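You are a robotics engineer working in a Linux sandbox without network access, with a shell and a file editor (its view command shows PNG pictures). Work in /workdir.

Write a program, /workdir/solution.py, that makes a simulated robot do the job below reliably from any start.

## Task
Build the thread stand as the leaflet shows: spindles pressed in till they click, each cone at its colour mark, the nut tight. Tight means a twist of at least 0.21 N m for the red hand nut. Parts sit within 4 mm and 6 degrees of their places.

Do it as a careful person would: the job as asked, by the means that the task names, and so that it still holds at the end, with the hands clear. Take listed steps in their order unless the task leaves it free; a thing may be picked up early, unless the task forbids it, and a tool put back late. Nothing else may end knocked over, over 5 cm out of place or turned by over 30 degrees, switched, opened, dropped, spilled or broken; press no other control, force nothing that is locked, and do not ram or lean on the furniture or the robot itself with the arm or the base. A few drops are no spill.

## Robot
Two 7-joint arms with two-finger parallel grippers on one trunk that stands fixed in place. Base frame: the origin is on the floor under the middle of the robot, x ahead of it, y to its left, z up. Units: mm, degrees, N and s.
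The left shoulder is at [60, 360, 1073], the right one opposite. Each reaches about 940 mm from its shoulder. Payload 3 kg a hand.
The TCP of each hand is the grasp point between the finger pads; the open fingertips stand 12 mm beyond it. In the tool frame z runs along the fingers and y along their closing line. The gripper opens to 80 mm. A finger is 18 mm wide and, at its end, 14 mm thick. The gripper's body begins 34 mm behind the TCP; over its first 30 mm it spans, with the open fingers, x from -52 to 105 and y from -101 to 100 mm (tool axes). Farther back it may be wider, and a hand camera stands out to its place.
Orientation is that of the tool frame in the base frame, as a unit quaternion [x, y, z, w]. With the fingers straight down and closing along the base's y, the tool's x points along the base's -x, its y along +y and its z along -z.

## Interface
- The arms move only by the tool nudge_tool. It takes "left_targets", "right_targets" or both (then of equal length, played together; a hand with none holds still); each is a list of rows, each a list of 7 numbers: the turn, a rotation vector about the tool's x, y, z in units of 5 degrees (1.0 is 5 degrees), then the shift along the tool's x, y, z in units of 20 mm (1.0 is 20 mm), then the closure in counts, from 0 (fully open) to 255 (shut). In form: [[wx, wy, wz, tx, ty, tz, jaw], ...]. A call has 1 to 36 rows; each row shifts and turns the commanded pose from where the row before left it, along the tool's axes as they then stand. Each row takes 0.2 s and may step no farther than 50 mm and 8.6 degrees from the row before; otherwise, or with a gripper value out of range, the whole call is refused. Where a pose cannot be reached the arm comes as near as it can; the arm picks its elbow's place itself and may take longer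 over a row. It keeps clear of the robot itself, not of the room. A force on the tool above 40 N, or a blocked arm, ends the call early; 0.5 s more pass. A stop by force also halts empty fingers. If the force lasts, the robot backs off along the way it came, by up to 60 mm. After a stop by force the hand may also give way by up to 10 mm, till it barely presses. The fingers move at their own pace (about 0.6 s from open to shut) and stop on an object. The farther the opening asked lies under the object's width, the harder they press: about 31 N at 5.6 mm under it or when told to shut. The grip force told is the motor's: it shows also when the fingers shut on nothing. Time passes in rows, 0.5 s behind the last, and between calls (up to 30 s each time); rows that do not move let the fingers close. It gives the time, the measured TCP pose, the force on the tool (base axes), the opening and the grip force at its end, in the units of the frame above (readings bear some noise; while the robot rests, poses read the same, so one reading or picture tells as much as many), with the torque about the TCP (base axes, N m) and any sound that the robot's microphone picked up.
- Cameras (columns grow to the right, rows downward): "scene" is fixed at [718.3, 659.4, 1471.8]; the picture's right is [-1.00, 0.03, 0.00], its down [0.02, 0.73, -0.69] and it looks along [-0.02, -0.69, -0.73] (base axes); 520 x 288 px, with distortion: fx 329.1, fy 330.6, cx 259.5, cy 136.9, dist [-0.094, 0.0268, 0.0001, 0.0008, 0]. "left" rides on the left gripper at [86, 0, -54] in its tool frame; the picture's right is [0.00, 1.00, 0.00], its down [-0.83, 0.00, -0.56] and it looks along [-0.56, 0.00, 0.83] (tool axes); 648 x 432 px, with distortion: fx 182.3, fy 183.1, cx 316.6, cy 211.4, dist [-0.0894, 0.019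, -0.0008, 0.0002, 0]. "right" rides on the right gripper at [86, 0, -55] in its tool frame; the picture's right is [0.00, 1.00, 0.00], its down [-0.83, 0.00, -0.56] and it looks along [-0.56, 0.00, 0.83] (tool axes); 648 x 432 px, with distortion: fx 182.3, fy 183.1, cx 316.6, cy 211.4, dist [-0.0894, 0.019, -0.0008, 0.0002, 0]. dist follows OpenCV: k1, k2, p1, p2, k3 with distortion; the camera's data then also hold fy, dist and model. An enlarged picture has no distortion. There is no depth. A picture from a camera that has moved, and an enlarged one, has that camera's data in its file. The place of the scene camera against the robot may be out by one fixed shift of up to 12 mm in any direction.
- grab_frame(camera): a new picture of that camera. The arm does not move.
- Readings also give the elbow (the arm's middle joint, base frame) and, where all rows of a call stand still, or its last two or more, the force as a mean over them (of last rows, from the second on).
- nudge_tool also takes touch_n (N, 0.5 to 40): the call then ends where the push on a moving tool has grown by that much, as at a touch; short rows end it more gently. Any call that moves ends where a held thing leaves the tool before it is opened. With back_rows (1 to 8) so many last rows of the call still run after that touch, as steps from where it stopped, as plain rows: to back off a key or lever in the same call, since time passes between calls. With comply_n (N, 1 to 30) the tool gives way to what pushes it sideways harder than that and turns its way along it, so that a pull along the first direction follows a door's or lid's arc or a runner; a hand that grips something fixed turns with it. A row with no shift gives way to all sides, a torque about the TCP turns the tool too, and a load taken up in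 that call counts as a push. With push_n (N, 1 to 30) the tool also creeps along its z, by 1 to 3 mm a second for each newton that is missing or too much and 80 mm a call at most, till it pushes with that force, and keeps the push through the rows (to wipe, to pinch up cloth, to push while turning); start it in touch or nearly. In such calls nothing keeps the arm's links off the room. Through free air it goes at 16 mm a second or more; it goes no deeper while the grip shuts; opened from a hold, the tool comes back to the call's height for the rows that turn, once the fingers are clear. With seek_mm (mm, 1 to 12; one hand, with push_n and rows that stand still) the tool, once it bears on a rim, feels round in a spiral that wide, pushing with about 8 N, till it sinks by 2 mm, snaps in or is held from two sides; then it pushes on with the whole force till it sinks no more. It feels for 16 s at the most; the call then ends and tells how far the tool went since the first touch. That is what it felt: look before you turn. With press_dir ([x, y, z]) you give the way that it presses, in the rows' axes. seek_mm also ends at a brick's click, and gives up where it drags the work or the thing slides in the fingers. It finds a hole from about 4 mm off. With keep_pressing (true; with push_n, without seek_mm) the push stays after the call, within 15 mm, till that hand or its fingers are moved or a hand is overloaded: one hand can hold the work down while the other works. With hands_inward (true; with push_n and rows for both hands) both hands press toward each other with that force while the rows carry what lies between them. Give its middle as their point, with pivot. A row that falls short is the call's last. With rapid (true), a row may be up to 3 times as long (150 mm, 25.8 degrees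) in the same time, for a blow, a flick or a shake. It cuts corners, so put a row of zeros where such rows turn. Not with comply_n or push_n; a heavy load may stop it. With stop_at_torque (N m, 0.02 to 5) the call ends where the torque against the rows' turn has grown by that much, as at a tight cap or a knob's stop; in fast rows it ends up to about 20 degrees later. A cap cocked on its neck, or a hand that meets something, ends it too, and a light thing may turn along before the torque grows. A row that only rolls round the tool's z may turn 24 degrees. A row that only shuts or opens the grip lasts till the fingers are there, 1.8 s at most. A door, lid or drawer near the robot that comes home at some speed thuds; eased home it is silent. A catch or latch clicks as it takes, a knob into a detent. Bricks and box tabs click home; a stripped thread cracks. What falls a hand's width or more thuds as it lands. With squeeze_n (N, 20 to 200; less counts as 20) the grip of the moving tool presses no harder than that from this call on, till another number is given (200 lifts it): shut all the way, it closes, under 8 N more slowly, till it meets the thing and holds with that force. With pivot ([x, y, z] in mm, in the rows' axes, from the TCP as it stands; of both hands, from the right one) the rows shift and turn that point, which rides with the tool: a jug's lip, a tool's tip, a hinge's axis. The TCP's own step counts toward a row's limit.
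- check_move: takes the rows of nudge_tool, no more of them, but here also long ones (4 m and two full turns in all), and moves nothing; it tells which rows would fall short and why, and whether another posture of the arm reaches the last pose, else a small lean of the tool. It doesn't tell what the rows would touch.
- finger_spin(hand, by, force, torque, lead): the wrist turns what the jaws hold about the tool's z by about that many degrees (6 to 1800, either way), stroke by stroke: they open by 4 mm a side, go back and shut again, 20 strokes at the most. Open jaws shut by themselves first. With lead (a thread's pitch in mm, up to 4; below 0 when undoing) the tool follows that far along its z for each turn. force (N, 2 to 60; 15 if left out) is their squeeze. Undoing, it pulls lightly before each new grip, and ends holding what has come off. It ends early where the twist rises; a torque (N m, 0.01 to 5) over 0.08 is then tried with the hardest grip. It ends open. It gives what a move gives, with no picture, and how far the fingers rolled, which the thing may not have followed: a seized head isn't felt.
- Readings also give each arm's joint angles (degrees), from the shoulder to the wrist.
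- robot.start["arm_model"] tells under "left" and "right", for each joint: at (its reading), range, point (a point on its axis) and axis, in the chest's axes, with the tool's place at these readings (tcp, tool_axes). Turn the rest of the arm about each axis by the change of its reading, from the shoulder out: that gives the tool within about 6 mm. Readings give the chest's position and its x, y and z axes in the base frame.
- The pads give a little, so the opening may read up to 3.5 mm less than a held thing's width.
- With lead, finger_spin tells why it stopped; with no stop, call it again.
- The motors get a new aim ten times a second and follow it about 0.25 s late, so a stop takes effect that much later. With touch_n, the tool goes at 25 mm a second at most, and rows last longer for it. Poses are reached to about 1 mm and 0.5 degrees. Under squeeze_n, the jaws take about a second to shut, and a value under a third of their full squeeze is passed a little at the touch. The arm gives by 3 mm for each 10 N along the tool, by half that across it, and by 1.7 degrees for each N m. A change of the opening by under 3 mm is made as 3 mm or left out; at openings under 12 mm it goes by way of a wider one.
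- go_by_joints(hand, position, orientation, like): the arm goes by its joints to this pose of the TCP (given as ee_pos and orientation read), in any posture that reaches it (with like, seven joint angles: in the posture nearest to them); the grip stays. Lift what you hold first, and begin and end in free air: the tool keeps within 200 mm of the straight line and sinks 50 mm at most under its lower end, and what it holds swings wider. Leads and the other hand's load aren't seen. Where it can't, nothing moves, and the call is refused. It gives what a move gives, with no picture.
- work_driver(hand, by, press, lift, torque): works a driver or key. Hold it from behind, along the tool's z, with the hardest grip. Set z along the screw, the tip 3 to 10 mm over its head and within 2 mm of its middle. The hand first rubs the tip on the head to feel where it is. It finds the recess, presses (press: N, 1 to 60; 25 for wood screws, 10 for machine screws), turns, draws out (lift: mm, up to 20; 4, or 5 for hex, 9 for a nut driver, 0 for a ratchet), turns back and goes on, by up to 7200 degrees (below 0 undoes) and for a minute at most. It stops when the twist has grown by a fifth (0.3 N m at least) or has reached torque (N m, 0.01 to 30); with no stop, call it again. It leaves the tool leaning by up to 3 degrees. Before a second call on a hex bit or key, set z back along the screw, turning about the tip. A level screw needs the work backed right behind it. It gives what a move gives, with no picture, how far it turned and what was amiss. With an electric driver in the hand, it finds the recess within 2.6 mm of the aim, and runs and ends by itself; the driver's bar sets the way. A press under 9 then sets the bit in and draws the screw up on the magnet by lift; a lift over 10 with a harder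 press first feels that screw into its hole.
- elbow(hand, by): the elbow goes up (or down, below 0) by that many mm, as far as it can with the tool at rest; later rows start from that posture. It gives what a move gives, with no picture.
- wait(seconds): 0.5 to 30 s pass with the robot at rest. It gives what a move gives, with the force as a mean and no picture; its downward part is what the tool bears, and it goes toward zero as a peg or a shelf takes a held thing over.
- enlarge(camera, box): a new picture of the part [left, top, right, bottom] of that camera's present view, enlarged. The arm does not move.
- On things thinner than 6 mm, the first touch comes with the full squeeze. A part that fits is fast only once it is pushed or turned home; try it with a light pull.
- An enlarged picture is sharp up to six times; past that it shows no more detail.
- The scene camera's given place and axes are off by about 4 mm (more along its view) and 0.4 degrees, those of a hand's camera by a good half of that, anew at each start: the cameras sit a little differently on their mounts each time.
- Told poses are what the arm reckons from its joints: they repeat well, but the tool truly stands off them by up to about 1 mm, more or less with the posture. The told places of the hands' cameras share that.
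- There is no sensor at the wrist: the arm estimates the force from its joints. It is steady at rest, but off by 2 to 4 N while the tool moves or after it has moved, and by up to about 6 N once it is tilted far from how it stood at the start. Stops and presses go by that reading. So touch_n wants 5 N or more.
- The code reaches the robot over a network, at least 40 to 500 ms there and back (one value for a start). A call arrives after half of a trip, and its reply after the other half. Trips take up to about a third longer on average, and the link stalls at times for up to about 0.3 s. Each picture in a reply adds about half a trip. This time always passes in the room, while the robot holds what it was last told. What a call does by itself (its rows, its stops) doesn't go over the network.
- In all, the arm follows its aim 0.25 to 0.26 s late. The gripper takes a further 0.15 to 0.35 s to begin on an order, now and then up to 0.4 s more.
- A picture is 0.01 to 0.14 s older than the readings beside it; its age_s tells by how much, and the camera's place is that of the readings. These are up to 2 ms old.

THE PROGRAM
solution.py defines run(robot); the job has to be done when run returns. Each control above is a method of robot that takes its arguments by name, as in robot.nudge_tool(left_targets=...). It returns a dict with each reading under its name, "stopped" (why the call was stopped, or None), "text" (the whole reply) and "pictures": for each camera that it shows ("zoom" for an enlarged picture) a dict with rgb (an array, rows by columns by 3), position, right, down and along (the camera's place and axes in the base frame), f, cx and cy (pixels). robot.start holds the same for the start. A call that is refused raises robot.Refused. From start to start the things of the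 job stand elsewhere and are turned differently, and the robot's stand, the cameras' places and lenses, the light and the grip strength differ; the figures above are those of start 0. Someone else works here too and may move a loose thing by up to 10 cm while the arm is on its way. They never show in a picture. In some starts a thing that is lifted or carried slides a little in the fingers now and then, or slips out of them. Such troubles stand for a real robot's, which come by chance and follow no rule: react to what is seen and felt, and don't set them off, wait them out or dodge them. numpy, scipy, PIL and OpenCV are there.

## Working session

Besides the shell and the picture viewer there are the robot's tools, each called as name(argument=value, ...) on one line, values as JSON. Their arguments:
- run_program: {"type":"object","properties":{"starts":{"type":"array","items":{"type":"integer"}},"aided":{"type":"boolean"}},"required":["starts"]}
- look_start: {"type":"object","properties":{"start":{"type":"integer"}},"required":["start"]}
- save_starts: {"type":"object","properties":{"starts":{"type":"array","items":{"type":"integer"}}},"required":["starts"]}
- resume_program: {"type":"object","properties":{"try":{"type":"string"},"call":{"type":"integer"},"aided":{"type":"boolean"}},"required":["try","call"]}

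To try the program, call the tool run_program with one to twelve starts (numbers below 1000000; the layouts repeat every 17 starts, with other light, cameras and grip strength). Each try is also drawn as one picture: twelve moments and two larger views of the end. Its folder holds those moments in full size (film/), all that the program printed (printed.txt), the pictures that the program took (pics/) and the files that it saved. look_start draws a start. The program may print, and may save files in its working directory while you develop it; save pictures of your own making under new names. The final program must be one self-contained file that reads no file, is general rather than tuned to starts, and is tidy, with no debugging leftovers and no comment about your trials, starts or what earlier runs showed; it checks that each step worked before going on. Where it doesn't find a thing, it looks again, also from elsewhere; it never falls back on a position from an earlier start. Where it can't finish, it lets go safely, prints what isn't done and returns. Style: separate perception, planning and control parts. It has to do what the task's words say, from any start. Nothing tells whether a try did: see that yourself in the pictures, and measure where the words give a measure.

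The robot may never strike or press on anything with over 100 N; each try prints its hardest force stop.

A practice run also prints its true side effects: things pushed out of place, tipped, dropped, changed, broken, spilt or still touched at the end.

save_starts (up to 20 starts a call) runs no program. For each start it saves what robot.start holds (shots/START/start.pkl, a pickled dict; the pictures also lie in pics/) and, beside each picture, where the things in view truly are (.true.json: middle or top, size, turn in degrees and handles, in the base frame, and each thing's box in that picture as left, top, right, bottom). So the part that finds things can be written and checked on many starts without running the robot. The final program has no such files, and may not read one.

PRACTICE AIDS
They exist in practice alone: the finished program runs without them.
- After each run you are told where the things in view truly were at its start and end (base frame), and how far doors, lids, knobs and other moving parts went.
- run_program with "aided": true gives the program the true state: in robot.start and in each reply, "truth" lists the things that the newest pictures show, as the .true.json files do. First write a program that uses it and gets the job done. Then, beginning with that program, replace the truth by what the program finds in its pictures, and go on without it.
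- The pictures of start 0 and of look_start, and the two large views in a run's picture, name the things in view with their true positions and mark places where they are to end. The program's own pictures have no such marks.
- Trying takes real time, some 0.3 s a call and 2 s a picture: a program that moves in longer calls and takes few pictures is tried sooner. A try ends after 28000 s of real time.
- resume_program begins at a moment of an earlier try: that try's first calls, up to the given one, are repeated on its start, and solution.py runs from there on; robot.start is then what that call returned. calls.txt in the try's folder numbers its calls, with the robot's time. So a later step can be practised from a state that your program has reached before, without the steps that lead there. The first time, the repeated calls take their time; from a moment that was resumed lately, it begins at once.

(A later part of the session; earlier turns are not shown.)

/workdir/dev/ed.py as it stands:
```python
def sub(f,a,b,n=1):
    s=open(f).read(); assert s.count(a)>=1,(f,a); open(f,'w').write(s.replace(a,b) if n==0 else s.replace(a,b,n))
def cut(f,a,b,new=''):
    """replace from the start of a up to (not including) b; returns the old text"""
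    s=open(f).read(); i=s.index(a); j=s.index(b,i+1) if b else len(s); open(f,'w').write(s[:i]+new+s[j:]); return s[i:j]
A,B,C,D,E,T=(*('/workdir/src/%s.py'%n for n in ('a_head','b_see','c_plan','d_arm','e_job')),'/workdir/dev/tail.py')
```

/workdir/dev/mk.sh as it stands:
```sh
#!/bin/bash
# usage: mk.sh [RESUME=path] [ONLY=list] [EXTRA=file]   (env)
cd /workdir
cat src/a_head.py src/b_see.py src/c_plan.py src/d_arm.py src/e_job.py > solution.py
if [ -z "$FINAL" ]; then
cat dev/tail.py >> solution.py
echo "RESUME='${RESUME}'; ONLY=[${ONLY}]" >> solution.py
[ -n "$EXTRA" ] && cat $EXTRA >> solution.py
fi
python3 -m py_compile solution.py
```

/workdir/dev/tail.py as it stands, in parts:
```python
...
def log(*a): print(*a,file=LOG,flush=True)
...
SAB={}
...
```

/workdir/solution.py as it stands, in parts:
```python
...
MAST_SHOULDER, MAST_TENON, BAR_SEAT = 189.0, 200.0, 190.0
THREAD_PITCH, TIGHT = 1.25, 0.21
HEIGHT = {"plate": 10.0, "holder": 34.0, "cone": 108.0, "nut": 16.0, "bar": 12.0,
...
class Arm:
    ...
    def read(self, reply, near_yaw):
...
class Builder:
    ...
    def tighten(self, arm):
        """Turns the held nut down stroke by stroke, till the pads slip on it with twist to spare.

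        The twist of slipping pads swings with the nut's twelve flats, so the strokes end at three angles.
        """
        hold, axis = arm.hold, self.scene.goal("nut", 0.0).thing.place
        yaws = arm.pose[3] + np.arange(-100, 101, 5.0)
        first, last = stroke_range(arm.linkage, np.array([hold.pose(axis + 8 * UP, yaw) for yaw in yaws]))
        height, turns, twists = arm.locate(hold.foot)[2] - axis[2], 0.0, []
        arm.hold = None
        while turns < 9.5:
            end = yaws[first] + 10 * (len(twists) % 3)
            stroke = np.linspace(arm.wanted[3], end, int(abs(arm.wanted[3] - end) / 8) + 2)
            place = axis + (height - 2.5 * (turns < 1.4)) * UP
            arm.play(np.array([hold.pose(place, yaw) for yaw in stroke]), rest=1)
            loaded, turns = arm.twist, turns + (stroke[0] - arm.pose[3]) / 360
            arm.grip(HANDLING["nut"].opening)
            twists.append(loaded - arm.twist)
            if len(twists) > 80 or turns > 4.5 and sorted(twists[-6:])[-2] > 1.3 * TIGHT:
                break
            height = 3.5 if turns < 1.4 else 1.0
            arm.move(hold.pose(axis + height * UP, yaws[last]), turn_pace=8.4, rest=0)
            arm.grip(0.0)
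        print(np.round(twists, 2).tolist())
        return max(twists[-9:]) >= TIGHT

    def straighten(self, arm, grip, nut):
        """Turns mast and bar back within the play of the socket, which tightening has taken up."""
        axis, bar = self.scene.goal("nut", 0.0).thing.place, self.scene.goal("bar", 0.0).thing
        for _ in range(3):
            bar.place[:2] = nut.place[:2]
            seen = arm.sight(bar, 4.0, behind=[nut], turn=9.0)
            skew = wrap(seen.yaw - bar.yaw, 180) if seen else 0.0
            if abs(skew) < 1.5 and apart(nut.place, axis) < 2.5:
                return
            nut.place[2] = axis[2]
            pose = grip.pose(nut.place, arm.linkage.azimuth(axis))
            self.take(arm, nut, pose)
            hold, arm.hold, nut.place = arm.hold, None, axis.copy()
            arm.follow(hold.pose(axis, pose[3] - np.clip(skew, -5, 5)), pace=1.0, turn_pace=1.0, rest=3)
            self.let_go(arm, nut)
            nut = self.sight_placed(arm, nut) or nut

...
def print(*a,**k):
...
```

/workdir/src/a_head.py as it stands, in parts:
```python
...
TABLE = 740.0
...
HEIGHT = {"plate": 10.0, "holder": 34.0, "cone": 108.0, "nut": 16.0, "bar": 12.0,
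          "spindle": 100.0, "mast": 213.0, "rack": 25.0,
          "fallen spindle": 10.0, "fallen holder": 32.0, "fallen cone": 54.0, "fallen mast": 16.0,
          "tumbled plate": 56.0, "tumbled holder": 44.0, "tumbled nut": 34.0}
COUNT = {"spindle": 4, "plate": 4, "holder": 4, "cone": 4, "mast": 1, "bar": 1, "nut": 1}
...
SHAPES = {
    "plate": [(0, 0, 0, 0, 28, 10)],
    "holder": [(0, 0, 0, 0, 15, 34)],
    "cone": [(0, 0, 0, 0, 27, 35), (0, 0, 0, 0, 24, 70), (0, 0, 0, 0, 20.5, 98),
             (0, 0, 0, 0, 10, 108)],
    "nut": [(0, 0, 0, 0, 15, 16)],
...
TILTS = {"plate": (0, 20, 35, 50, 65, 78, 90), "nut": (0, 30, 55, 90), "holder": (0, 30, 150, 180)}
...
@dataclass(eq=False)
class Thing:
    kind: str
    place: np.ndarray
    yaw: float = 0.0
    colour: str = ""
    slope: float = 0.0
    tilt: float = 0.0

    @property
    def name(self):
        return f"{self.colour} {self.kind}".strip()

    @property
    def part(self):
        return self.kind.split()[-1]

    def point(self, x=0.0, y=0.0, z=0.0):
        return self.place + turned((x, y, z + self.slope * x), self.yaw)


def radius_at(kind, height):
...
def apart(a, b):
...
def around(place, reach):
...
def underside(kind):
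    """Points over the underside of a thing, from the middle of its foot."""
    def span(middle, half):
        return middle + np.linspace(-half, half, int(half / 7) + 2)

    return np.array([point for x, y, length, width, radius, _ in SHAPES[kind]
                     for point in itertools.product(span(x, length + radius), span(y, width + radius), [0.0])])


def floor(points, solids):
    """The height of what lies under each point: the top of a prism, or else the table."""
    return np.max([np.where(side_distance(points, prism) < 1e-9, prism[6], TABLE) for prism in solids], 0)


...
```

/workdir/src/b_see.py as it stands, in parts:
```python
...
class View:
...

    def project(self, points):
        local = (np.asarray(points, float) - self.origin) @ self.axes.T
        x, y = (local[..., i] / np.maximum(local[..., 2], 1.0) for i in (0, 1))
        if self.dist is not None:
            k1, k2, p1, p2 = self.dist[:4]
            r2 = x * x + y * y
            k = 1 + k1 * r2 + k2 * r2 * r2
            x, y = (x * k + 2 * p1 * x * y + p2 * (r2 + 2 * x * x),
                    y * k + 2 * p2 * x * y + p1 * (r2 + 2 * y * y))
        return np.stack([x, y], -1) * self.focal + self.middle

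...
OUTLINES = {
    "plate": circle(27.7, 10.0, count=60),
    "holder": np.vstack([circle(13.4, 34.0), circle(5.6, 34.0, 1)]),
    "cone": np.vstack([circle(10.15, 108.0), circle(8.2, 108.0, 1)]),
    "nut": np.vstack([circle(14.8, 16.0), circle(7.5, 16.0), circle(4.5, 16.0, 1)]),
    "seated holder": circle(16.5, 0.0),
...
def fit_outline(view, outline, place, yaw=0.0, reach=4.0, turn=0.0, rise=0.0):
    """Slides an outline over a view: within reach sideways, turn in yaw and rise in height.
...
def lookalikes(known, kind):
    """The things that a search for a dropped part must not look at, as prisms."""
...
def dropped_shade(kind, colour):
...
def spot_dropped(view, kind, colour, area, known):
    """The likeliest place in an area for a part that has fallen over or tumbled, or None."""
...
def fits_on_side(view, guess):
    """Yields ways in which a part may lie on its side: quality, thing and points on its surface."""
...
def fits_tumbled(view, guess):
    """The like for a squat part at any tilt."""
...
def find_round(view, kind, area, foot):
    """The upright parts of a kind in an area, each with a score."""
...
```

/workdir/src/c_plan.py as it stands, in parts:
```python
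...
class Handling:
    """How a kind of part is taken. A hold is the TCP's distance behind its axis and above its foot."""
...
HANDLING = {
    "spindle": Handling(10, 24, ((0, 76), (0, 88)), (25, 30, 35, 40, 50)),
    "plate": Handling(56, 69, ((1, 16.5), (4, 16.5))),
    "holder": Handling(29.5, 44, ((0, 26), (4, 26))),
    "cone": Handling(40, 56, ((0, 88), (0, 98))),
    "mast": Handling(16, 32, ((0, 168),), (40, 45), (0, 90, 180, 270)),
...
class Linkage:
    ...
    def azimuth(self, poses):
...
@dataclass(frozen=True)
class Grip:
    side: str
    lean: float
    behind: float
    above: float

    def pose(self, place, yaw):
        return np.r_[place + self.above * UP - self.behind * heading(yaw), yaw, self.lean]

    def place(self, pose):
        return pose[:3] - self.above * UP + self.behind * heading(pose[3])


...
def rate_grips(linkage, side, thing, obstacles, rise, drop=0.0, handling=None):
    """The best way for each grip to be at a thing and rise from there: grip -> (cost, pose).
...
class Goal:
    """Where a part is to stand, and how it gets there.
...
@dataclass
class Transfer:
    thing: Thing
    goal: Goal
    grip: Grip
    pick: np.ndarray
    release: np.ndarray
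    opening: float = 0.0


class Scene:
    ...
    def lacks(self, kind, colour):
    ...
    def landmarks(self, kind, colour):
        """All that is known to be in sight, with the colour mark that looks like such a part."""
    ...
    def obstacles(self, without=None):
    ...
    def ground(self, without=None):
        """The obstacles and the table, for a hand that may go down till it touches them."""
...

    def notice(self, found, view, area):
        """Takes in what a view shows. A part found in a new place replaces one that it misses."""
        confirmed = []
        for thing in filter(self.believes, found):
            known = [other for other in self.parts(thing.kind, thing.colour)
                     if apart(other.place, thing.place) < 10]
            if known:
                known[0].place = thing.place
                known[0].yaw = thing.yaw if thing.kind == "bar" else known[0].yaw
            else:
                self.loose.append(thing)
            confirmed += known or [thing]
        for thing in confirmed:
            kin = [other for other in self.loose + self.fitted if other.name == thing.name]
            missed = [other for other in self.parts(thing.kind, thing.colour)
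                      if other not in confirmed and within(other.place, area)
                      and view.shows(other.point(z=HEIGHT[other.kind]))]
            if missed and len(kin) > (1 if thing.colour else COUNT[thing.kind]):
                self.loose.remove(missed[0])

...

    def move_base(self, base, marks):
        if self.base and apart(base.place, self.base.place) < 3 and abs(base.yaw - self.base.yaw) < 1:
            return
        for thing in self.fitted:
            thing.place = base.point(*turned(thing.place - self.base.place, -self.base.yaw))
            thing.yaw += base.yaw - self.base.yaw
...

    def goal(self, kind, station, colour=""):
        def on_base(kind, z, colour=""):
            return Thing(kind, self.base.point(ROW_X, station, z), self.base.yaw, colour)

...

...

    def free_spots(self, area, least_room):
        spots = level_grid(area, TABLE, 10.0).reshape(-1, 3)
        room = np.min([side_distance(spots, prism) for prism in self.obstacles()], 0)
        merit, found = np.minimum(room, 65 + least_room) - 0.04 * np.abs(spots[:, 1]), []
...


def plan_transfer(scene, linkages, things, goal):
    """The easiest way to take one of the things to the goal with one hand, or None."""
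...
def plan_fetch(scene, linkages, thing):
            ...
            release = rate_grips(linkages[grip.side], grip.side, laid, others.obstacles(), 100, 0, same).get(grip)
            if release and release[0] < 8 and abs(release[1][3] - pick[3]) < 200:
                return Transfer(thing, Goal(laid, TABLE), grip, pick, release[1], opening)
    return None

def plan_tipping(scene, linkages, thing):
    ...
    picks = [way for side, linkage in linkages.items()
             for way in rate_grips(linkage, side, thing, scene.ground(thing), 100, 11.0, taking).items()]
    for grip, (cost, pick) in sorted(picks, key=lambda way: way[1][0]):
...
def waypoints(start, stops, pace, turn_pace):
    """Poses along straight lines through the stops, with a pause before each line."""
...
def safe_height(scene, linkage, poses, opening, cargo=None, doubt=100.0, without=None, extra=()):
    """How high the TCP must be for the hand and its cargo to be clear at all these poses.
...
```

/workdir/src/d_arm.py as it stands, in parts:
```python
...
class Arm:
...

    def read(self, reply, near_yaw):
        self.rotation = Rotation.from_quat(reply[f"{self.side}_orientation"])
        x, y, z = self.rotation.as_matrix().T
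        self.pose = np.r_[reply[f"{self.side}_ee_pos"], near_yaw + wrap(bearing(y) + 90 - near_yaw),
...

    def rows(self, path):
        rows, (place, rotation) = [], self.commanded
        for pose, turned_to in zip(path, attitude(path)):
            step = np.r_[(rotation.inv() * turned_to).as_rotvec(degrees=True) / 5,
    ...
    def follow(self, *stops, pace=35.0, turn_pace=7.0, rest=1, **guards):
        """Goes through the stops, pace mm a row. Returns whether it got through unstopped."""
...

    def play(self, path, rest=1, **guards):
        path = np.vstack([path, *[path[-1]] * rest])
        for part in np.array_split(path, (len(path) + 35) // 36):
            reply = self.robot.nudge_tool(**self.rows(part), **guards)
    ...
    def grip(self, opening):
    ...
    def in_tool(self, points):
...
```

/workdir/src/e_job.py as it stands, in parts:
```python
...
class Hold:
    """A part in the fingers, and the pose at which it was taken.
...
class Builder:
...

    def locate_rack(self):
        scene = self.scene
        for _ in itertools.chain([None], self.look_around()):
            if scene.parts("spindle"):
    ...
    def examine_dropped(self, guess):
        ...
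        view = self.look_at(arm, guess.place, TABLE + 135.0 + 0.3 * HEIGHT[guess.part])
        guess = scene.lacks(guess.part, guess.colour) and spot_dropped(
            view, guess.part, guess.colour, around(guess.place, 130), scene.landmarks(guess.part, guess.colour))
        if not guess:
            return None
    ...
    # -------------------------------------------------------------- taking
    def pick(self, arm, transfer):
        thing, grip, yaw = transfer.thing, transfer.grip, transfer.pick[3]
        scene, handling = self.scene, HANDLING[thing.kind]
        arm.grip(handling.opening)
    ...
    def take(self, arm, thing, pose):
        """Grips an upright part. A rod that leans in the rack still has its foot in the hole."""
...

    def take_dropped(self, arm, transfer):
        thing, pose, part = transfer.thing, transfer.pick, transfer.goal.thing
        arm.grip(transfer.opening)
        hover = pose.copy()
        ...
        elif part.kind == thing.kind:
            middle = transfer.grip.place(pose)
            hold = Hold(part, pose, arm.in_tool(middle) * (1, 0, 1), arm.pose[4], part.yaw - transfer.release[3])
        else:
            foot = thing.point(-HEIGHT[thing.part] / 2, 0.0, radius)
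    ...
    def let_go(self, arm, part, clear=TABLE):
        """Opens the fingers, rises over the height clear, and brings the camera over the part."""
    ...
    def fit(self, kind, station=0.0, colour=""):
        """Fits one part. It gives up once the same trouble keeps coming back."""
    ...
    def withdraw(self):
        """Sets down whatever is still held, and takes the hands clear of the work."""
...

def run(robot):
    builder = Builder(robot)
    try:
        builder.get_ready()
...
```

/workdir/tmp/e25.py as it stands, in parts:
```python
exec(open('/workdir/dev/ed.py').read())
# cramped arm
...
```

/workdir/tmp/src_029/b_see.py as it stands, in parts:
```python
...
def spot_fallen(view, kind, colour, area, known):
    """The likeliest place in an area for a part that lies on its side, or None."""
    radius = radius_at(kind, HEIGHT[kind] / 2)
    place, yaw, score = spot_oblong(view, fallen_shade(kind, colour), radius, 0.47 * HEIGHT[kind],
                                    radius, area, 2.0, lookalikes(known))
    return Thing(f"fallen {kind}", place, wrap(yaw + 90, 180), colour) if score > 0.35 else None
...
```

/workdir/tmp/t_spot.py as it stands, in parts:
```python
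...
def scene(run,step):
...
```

```bash
cd /workdir; cat > tmp/e26.py <<'E'
exec(open('/workdir/dev/ed.py').read())
sub(A,'THREAD_PITCH, TIGHT = 1.25, 0.21','THREAD_TURNS, TIGHT = 6.0, 0.21')
sub(E,'while turns < 9.5:','while turns < THREAD_TURNS + 3.5 and len(twists) < 80:')
sub(E,'if len(twists) > 80 or turns > 4.5 and sorted(twists[-6:])[-2] > 1.3 * TIGHT:','if turns > THREAD_TURNS + 0.6 and sorted(twists[-6:])[-2] > 1.3 * TIGHT:')
sub(E,'        print(np.round(twists, 2).tolist())\n','')
sub(E,'''        """Turns mast and bar back within the play of the socket, which tightening has taken up."""
''','''        """Turns mast and bar back within the play of the socket, which tightening has taken up.

        It stops a little short of straight, so as not to load the nut in the way that undoes it.
        """
''')
sub(E,'if abs(skew) < 1.5 and apart','if abs(skew) < 3.2 and apart')
sub(E,'pose[3] - np.clip(skew, -5, 5))','pose[3] - np.clip(skew + 1.5, -4, 4))')
E
python3 tmp/e26.py; FINAL=1 dev/mk.sh; python3 -m pyflakes solution.py 2>&1 | head; awk 'length>110' solution.py | wc -l;  awk 'length>100' solution.py | wc -l; python3 - <<'E'
import re,ast
s=open('/workdir/solution.py').read(); t=ast.parse(s)
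names=set()
for n in ast.walk(t):
    if isinstance(n,(ast.FunctionDef,ast.ClassDef)): names.add(n.name)
for n in t.body:
    if isinstance(n,ast.Assign):
        for x in ast.walk(n.targets[0]):
            if isinstance(x,ast.Name): names.add(x.id)
print([n for n in names if len(re.findall(r'\b'+n+r'\b',s))<2])
print([n.name for n in ast.walk(t) if isinstance(n,(ast.FunctionDef,ast.ClassDef)) and not ast.get_docstring(n) and n.end_lineno-n.lineno>5])
E
which black ruff yapf autopep8
```

```text
python3.13: No module named pyflakes
19
87
[]
['Thing', 'Grip', 'Transfer', 'run', '__init__', 'project', 'move_base', 'goal', 'free_spots', '__init__', 'read', 'rows', 'play', 'locate_rack', 'pick', 'take_dropped']which: no black in (/usr/local/sbin:/usr/local/bin:/usr/sbin:/usr/bin:/sbin:/bin)
which: no ruff in (/usr/local/sbin:/usr/local/bin:/usr/sbin:/usr/bin:/sbin:/bin)
which: no yapf in (/usr/local/sbin:/usr/local/bin:/usr/sbin:/usr/bin:/sbin:/bin)
which: no autopep8 in (/usr/local/sbin:/usr/local/bin:/usr/sbin:/usr/bin:/sbin:/bin)
```

```bash
cd /workdir; grep -nE '^.{111,}$' src/*.py | cut -c1-175
```

```text
src/a_head.py:151:                     for point in itertools.product(span(x, length + radius), span(y, width + radius), [0.0])])
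src/b_see.py:379:    radius, shade, solids = radius_at(kind, HEIGHT[kind] / 2), dropped_shade(kind, colour), lookalikes(known, kind)
src/b_see.py:395:        place, yaw, quality = fit_outline(view, OUTLINES[kind], guess.point(slide), guess.yaw + turn, 9.0, 6.0)
src/b_see.py:419:    quality, thing, surface = max((*fits_on_side(view, guess), *fits_tumbled(view, guess)), key=lambda fit: fit[0])
src/b_see.py:438:    return [cone for seat in seats for cone, _ in find_round(view, "cone", around(seat.place, 8), seat.place[2])
src/c_plan.py:213:        counts = {kind: count - sum(thing.kind == kind for thing in self.fitted) for kind, count in COUNT.items()}
src/c_plan.py:273:        return thing.kind not in TILTS or not any(other.part == thing.kind and apart(other.place, thing.place) < 12
src/c_plan.py:330:        return [Goal(Thing(kind, spot), TABLE) for spot in self.free_spots(area, HANDLING[kind].width / 2 + 6)]
src/c_plan.py:401:    return floor(points, scene.obstacles(thing)).max() < thing.point(HEIGHT[thing.part] / 2 * np.sign(thing.slope))[2] + 4
src/c_plan.py:426:                found.append((cost + 0.07 * abs(skew) + 4 * abs(along) - 0.1 * spare, grip, pose, opening, face))
src/c_plan.py:446:            same = Handling(0, HANDLING[thing.part].opening + 10, ((grip.behind, grip.above),), (grip.lean,), (face,))
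src/c_plan.py:447:            release = rate_grips(linkages[grip.side], grip.side, laid, others.obstacles(), 100, 0, same).get(grip)
src/c_plan.py:460:    taking = Handling(usual.width, usual.opening, ((0, half + 3),), (-20, 0, 15) if tip else (0, 15, 30, 45), faces)
src/c_plan.py:467:            releases = rate_grips(linkages[grip.side], grip.side, laid, scene.ground(thing), 100, 22.0, putting)
src/c_plan.py:507:            transfer = apart(rest.thing.place, thing.place) > 150 and plan_transfer(scene, linkages, [other], rest)
src/c_plan.py:529:                      for short in range(0, 201, 40) for lean in (35, 25, 45, 15, 5) for turn in (0, 25, -25)])
src/c_plan.py:598:        stops[:, 2] = safe_height(scene, linkage, waypoints(stops[0], stops, 12.0, 5.0), opening, cargo, extra=extra)
src/e_job.py:170:            view, guess.part, guess.colour, around(guess.place, 130), scene.landmarks(guess.part, guess.colour))
src/e_job.py:267:            hold = Hold(part, pose, arm.in_tool(middle) * (1, 0, 1), arm.pose[4], part.yaw - transfer.release[3])
```

```bash
cd /workdir; cat > tmp/e27.py <<'E'
exec(open('/workdir/dev/ed.py').read())
cut(A,'    return np.array([point for x, y, length','\n\ndef floor','''    return np.array([(along, across, 0.0) for x, y, length, width, radius, _ in SHAPES[kind]
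                     for along in span(x, length + radius) for across in span(y, width + radius)])
''')
sub(A,'''class Thing:
''','''class Thing:
    """Something on the table, as it was seen or as it is to stand."""
''')
sub(B,'''    radius, shade, solids = radius_at(kind, HEIGHT[kind] / 2), dropped_shade(kind, colour), lookalikes(known, kind)
''','''    radius = radius_at(kind, HEIGHT[kind] / 2)
    shade, solids = dropped_shade(kind, colour), lookalikes(known, kind)
''')
sub(B,'''fit_outline(view, OUTLINES[kind], guess.point(slide), guess.yaw + turn, 9.0, 6.0)''','''fit_outline(view, OUTLINES[kind], guess.point(slide), guess.yaw + turn,
                                          reach=9.0, turn=6.0)''')
sub(B,'''    quality, thing, surface = max((*fits_on_side(view, guess), *fits_tumbled(view, guess)), key=lambda fit: fit[0])
''','''    fits = (*fits_on_side(view, guess), *fits_tumbled(view, guess))
    quality, thing, surface = max(fits, key=lambda fit: fit[0])
''')
sub(B,'''    return [cone for seat in seats for cone, _ in find_round(view, "cone", around(seat.place, 8), seat.place[2])
''','''    return [cone for seat in seats
            for cone, _ in find_round(view, "cone", around(seat.place, 8), seat.place[2])
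''')
sub(B,'''    def project(self, points):
''','''    def project(self, points):
        """The pixels at which points appear."""
''')
sub(C,'''class Grip:
''','''class Grip:
    """One way of holding a part: the hand, its lean, and where the TCP is on the part."""
''')
sub(C,'''class Transfer:
''','''class Transfer:
    """The plan for moving a thing: the hand's poses for taking it and for letting it go."""
''')
sub(C,'''        counts = {kind: count - sum(thing.kind == kind for thing in self.fitted) for kind, count in COUNT.items()}
''','''        fitted = [thing.kind for thing in self.fitted]
        counts = {kind: count - fitted.count(kind) for kind, count in COUNT.items()}
''')
cut(C,'        return thing.kind not in TILTS or not any(other.part','\n    def notice','''        return thing.kind not in TILTS or all(apart(other.place, thing.place) > 12
                                              for other in self.doubted + self.fallen
                                              if other.part == thing.kind)
''')
sub(C,'''        return [Goal(Thing(kind, spot), TABLE) for spot in self.free_spots(area, HANDLING[kind].width / 2 + 6)]
''','''        spots = self.free_spots(area, HANDLING[kind].width / 2 + 6)
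        return [Goal(Thing(kind, spot), TABLE) for spot in spots]
''')
sub(C,'''    return floor(points, scene.obstacles(thing)).max() < thing.point(HEIGHT[thing.part] / 2 * np.sign(thing.slope))[2] + 4
''','''    upper_end = thing.point(HEIGHT[thing.part] / 2 * np.sign(thing.slope))
    return floor(points, scene.obstacles(thing)).max() < upper_end[2] + 4
''')
sub(C,'''                found.append((cost + 0.07 * abs(skew) + 4 * abs(along) - 0.1 * spare, grip, pose, opening, face))
''','''                cost += 0.07 * abs(skew) + 4 * abs(along) - 0.1 * spare
                found.append((cost, grip, pose, opening, face))
''')
cut(C,'            same = Handling(0, HANDLING','            if release and','''            same = Handling(0, HANDLING[thing.part].opening + 10, ((grip.behind, grip.above),),
                            (grip.lean,), (face,))
            releases = rate_grips(linkages[grip.side], grip.side, laid, others.obstacles(), 100, 0, same)
            release = releases.get(grip)
''')
sub(C,'''    taking = Handling(usual.width, usual.opening, ((0, half + 3),), (-20, 0, 15) if tip else (0, 15, 30, 45), faces)
''','''    leans, ground = (-20, 0, 15) if tip else (0, 15, 30, 45), scene.ground(thing)
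    taking = Handling(usual.width, usual.opening, ((0, half + 3),), leans, faces)
''')
sub(C,'rate_grips(linkage, side, thing, scene.ground(thing), 100, 11.0, taking)','rate_grips(linkage, side, thing, ground, 100, 11.0, taking)')
sub(C,'laid, scene.ground(thing), 100, 22.0, putting)','laid, ground, 100, 22.0, putting)')
sub(C,'''            transfer = apart(rest.thing.place, thing.place) > 150 and plan_transfer(scene, linkages, [other], rest)
''','''            far_enough = apart(rest.thing.place, thing.place) > 150
            transfer = far_enough and plan_transfer(scene, linkages, [other], rest)
''')
sub(C,'''                      for short in range(0, 201, 40) for lean in (35, 25, 45, 15, 5) for turn in (0, 25, -25)])''','''                      for short in range(0, 201, 40)
                      for lean in (35, 25, 45, 15, 5) for turn in (0, 25, -25)])''')
sub(C,'''        stops[:, 2] = safe_height(scene, linkage, waypoints(stops[0], stops, 12.0, 5.0), opening, cargo, extra=extra)
''','''        path = waypoints(stops[0], stops, 12.0, 5.0)
        stops[:, 2] = safe_height(scene, linkage, path, opening, cargo, extra=extra)
''')
sub(C,'''    def move_base(self, base, marks):
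''','''    def move_base(self, base, marks):
        """Notes where the base is; what is fitted to it goes along."""
''')
sub(C,'''    def goal(self, kind, station, colour=""):
''','''    def goal(self, kind, station, colour=""):
        """Where a part belongs on the stand."""
''')
sub(C,'''    def free_spots(self, area, least_room):
''','''    def free_spots(self, area, least_room):
        """Places on the bare table, roomiest first."""
''')
cut(E,'        guess = scene.lacks(guess.part, guess.colour) and','        if not guess:','''        part, colour, area = guess.part, guess.colour, around(guess.place, 130)
        guess = scene.lacks(part, colour) and spot_dropped(view, part, colour, area,
                                                           scene.landmarks(part, colour))
''')
sub(E,'''            middle = transfer.grip.place(pose)
            hold = Hold(part, pose, arm.in_tool(middle) * (1, 0, 1), arm.pose[4], part.yaw - transfer.release[3])
''','''            foot = arm.in_tool(transfer.grip.place(pose)) * (1, 0, 1)
            hold = Hold(part, pose, foot, arm.pose[4], part.yaw - transfer.release[3])
''')
sub(D,'''    def read(self, reply, near_yaw):
''','''    def read(self, reply, near_yaw):
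        """Takes in the readings of a reply."""
''')
sub(D,'''    def rows(self, path):
''','''    def rows(self, path):
        """A path as rows for nudge_tool."""
''')
sub(D,'''    def play(self, path, rest=1, **guards):
''','''    def play(self, path, rest=1, **guards):
        """Sends a path, and minds stops and slips. Returns whether the hand got through."""
''')
sub(E,'''    def locate_rack(self):
''','''    def locate_rack(self):
        """Looks down on the spindles till their row shows the rack and the mast."""
''')
sub(E,'''    def pick(self, arm, transfer):
''','''    def pick(self, arm, transfer):
        """Goes over an upright part, looks whether it is still there and free, and takes it."""
''')
sub(E,'''    def take_dropped(self, arm, transfer):
''','''    def take_dropped(self, arm, transfer):
        """Grips a fallen or tumbled part, and notes the hold as it will be when the part is put down."""
''')
sub(E,'''def run(robot):
''','''def run(robot):
    """Builds the stand, takes the hands clear and tells what, if anything, is left undone."""
''')
E
python3 tmp/e27.py; grep -cE '^.{111,}$' src/*.py
cat > tmp/x.py <<'E'
SAB.update(spindle=3,mast=2,bar=2,p=0.6)
def extra(b):
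    if b.scene.fitted[-1].kind=='nut':
        nut=b.scene.fitted[-1]; arm=[a for a in b.arms.values() if apart(a.pose,nut.place)<120][0]
        def tr():
            b.robot.enlarge(camera='scene',box=[215.,40.,305.,140.]); T={k['name'].split()[-1]:k['yaw'] for k in STATE['truth']}
            if 'nut' not in T: b.robot.grab_frame(camera='scene'); T={k['name'].split()[-1]:k['yaw'] for k in STATE['truth']}
            return T.get('nut'),T.get('mast')
        pose=Grip(arm.side,30,1,17).pose(nut.place,arm.linkage.azimuth(nut.place)+10); t0=tr()
        b.take(arm,nut,pose); hold,arm.hold=arm.hold,None; out=[t0]
        for k in range(1,9):
            arm.follow(hold.pose(nut.place,pose[3]-3*k),turn_pace=1.5,rest=3); out.append((arm.twist,*tr()))
        b.let_go(arm,nut); log('TIGHT',out,arm.twist,tr())
    b.withdraw()
E
ONLY=0,1,2,3,16,17,18 EXTRA=tmp/x.py dev/mk.sh
```

```text
src/a_head.py:0
src/b_see.py:0
src/c_plan.py:0
src/d_arm.py:0
src/e_job.py:0
```

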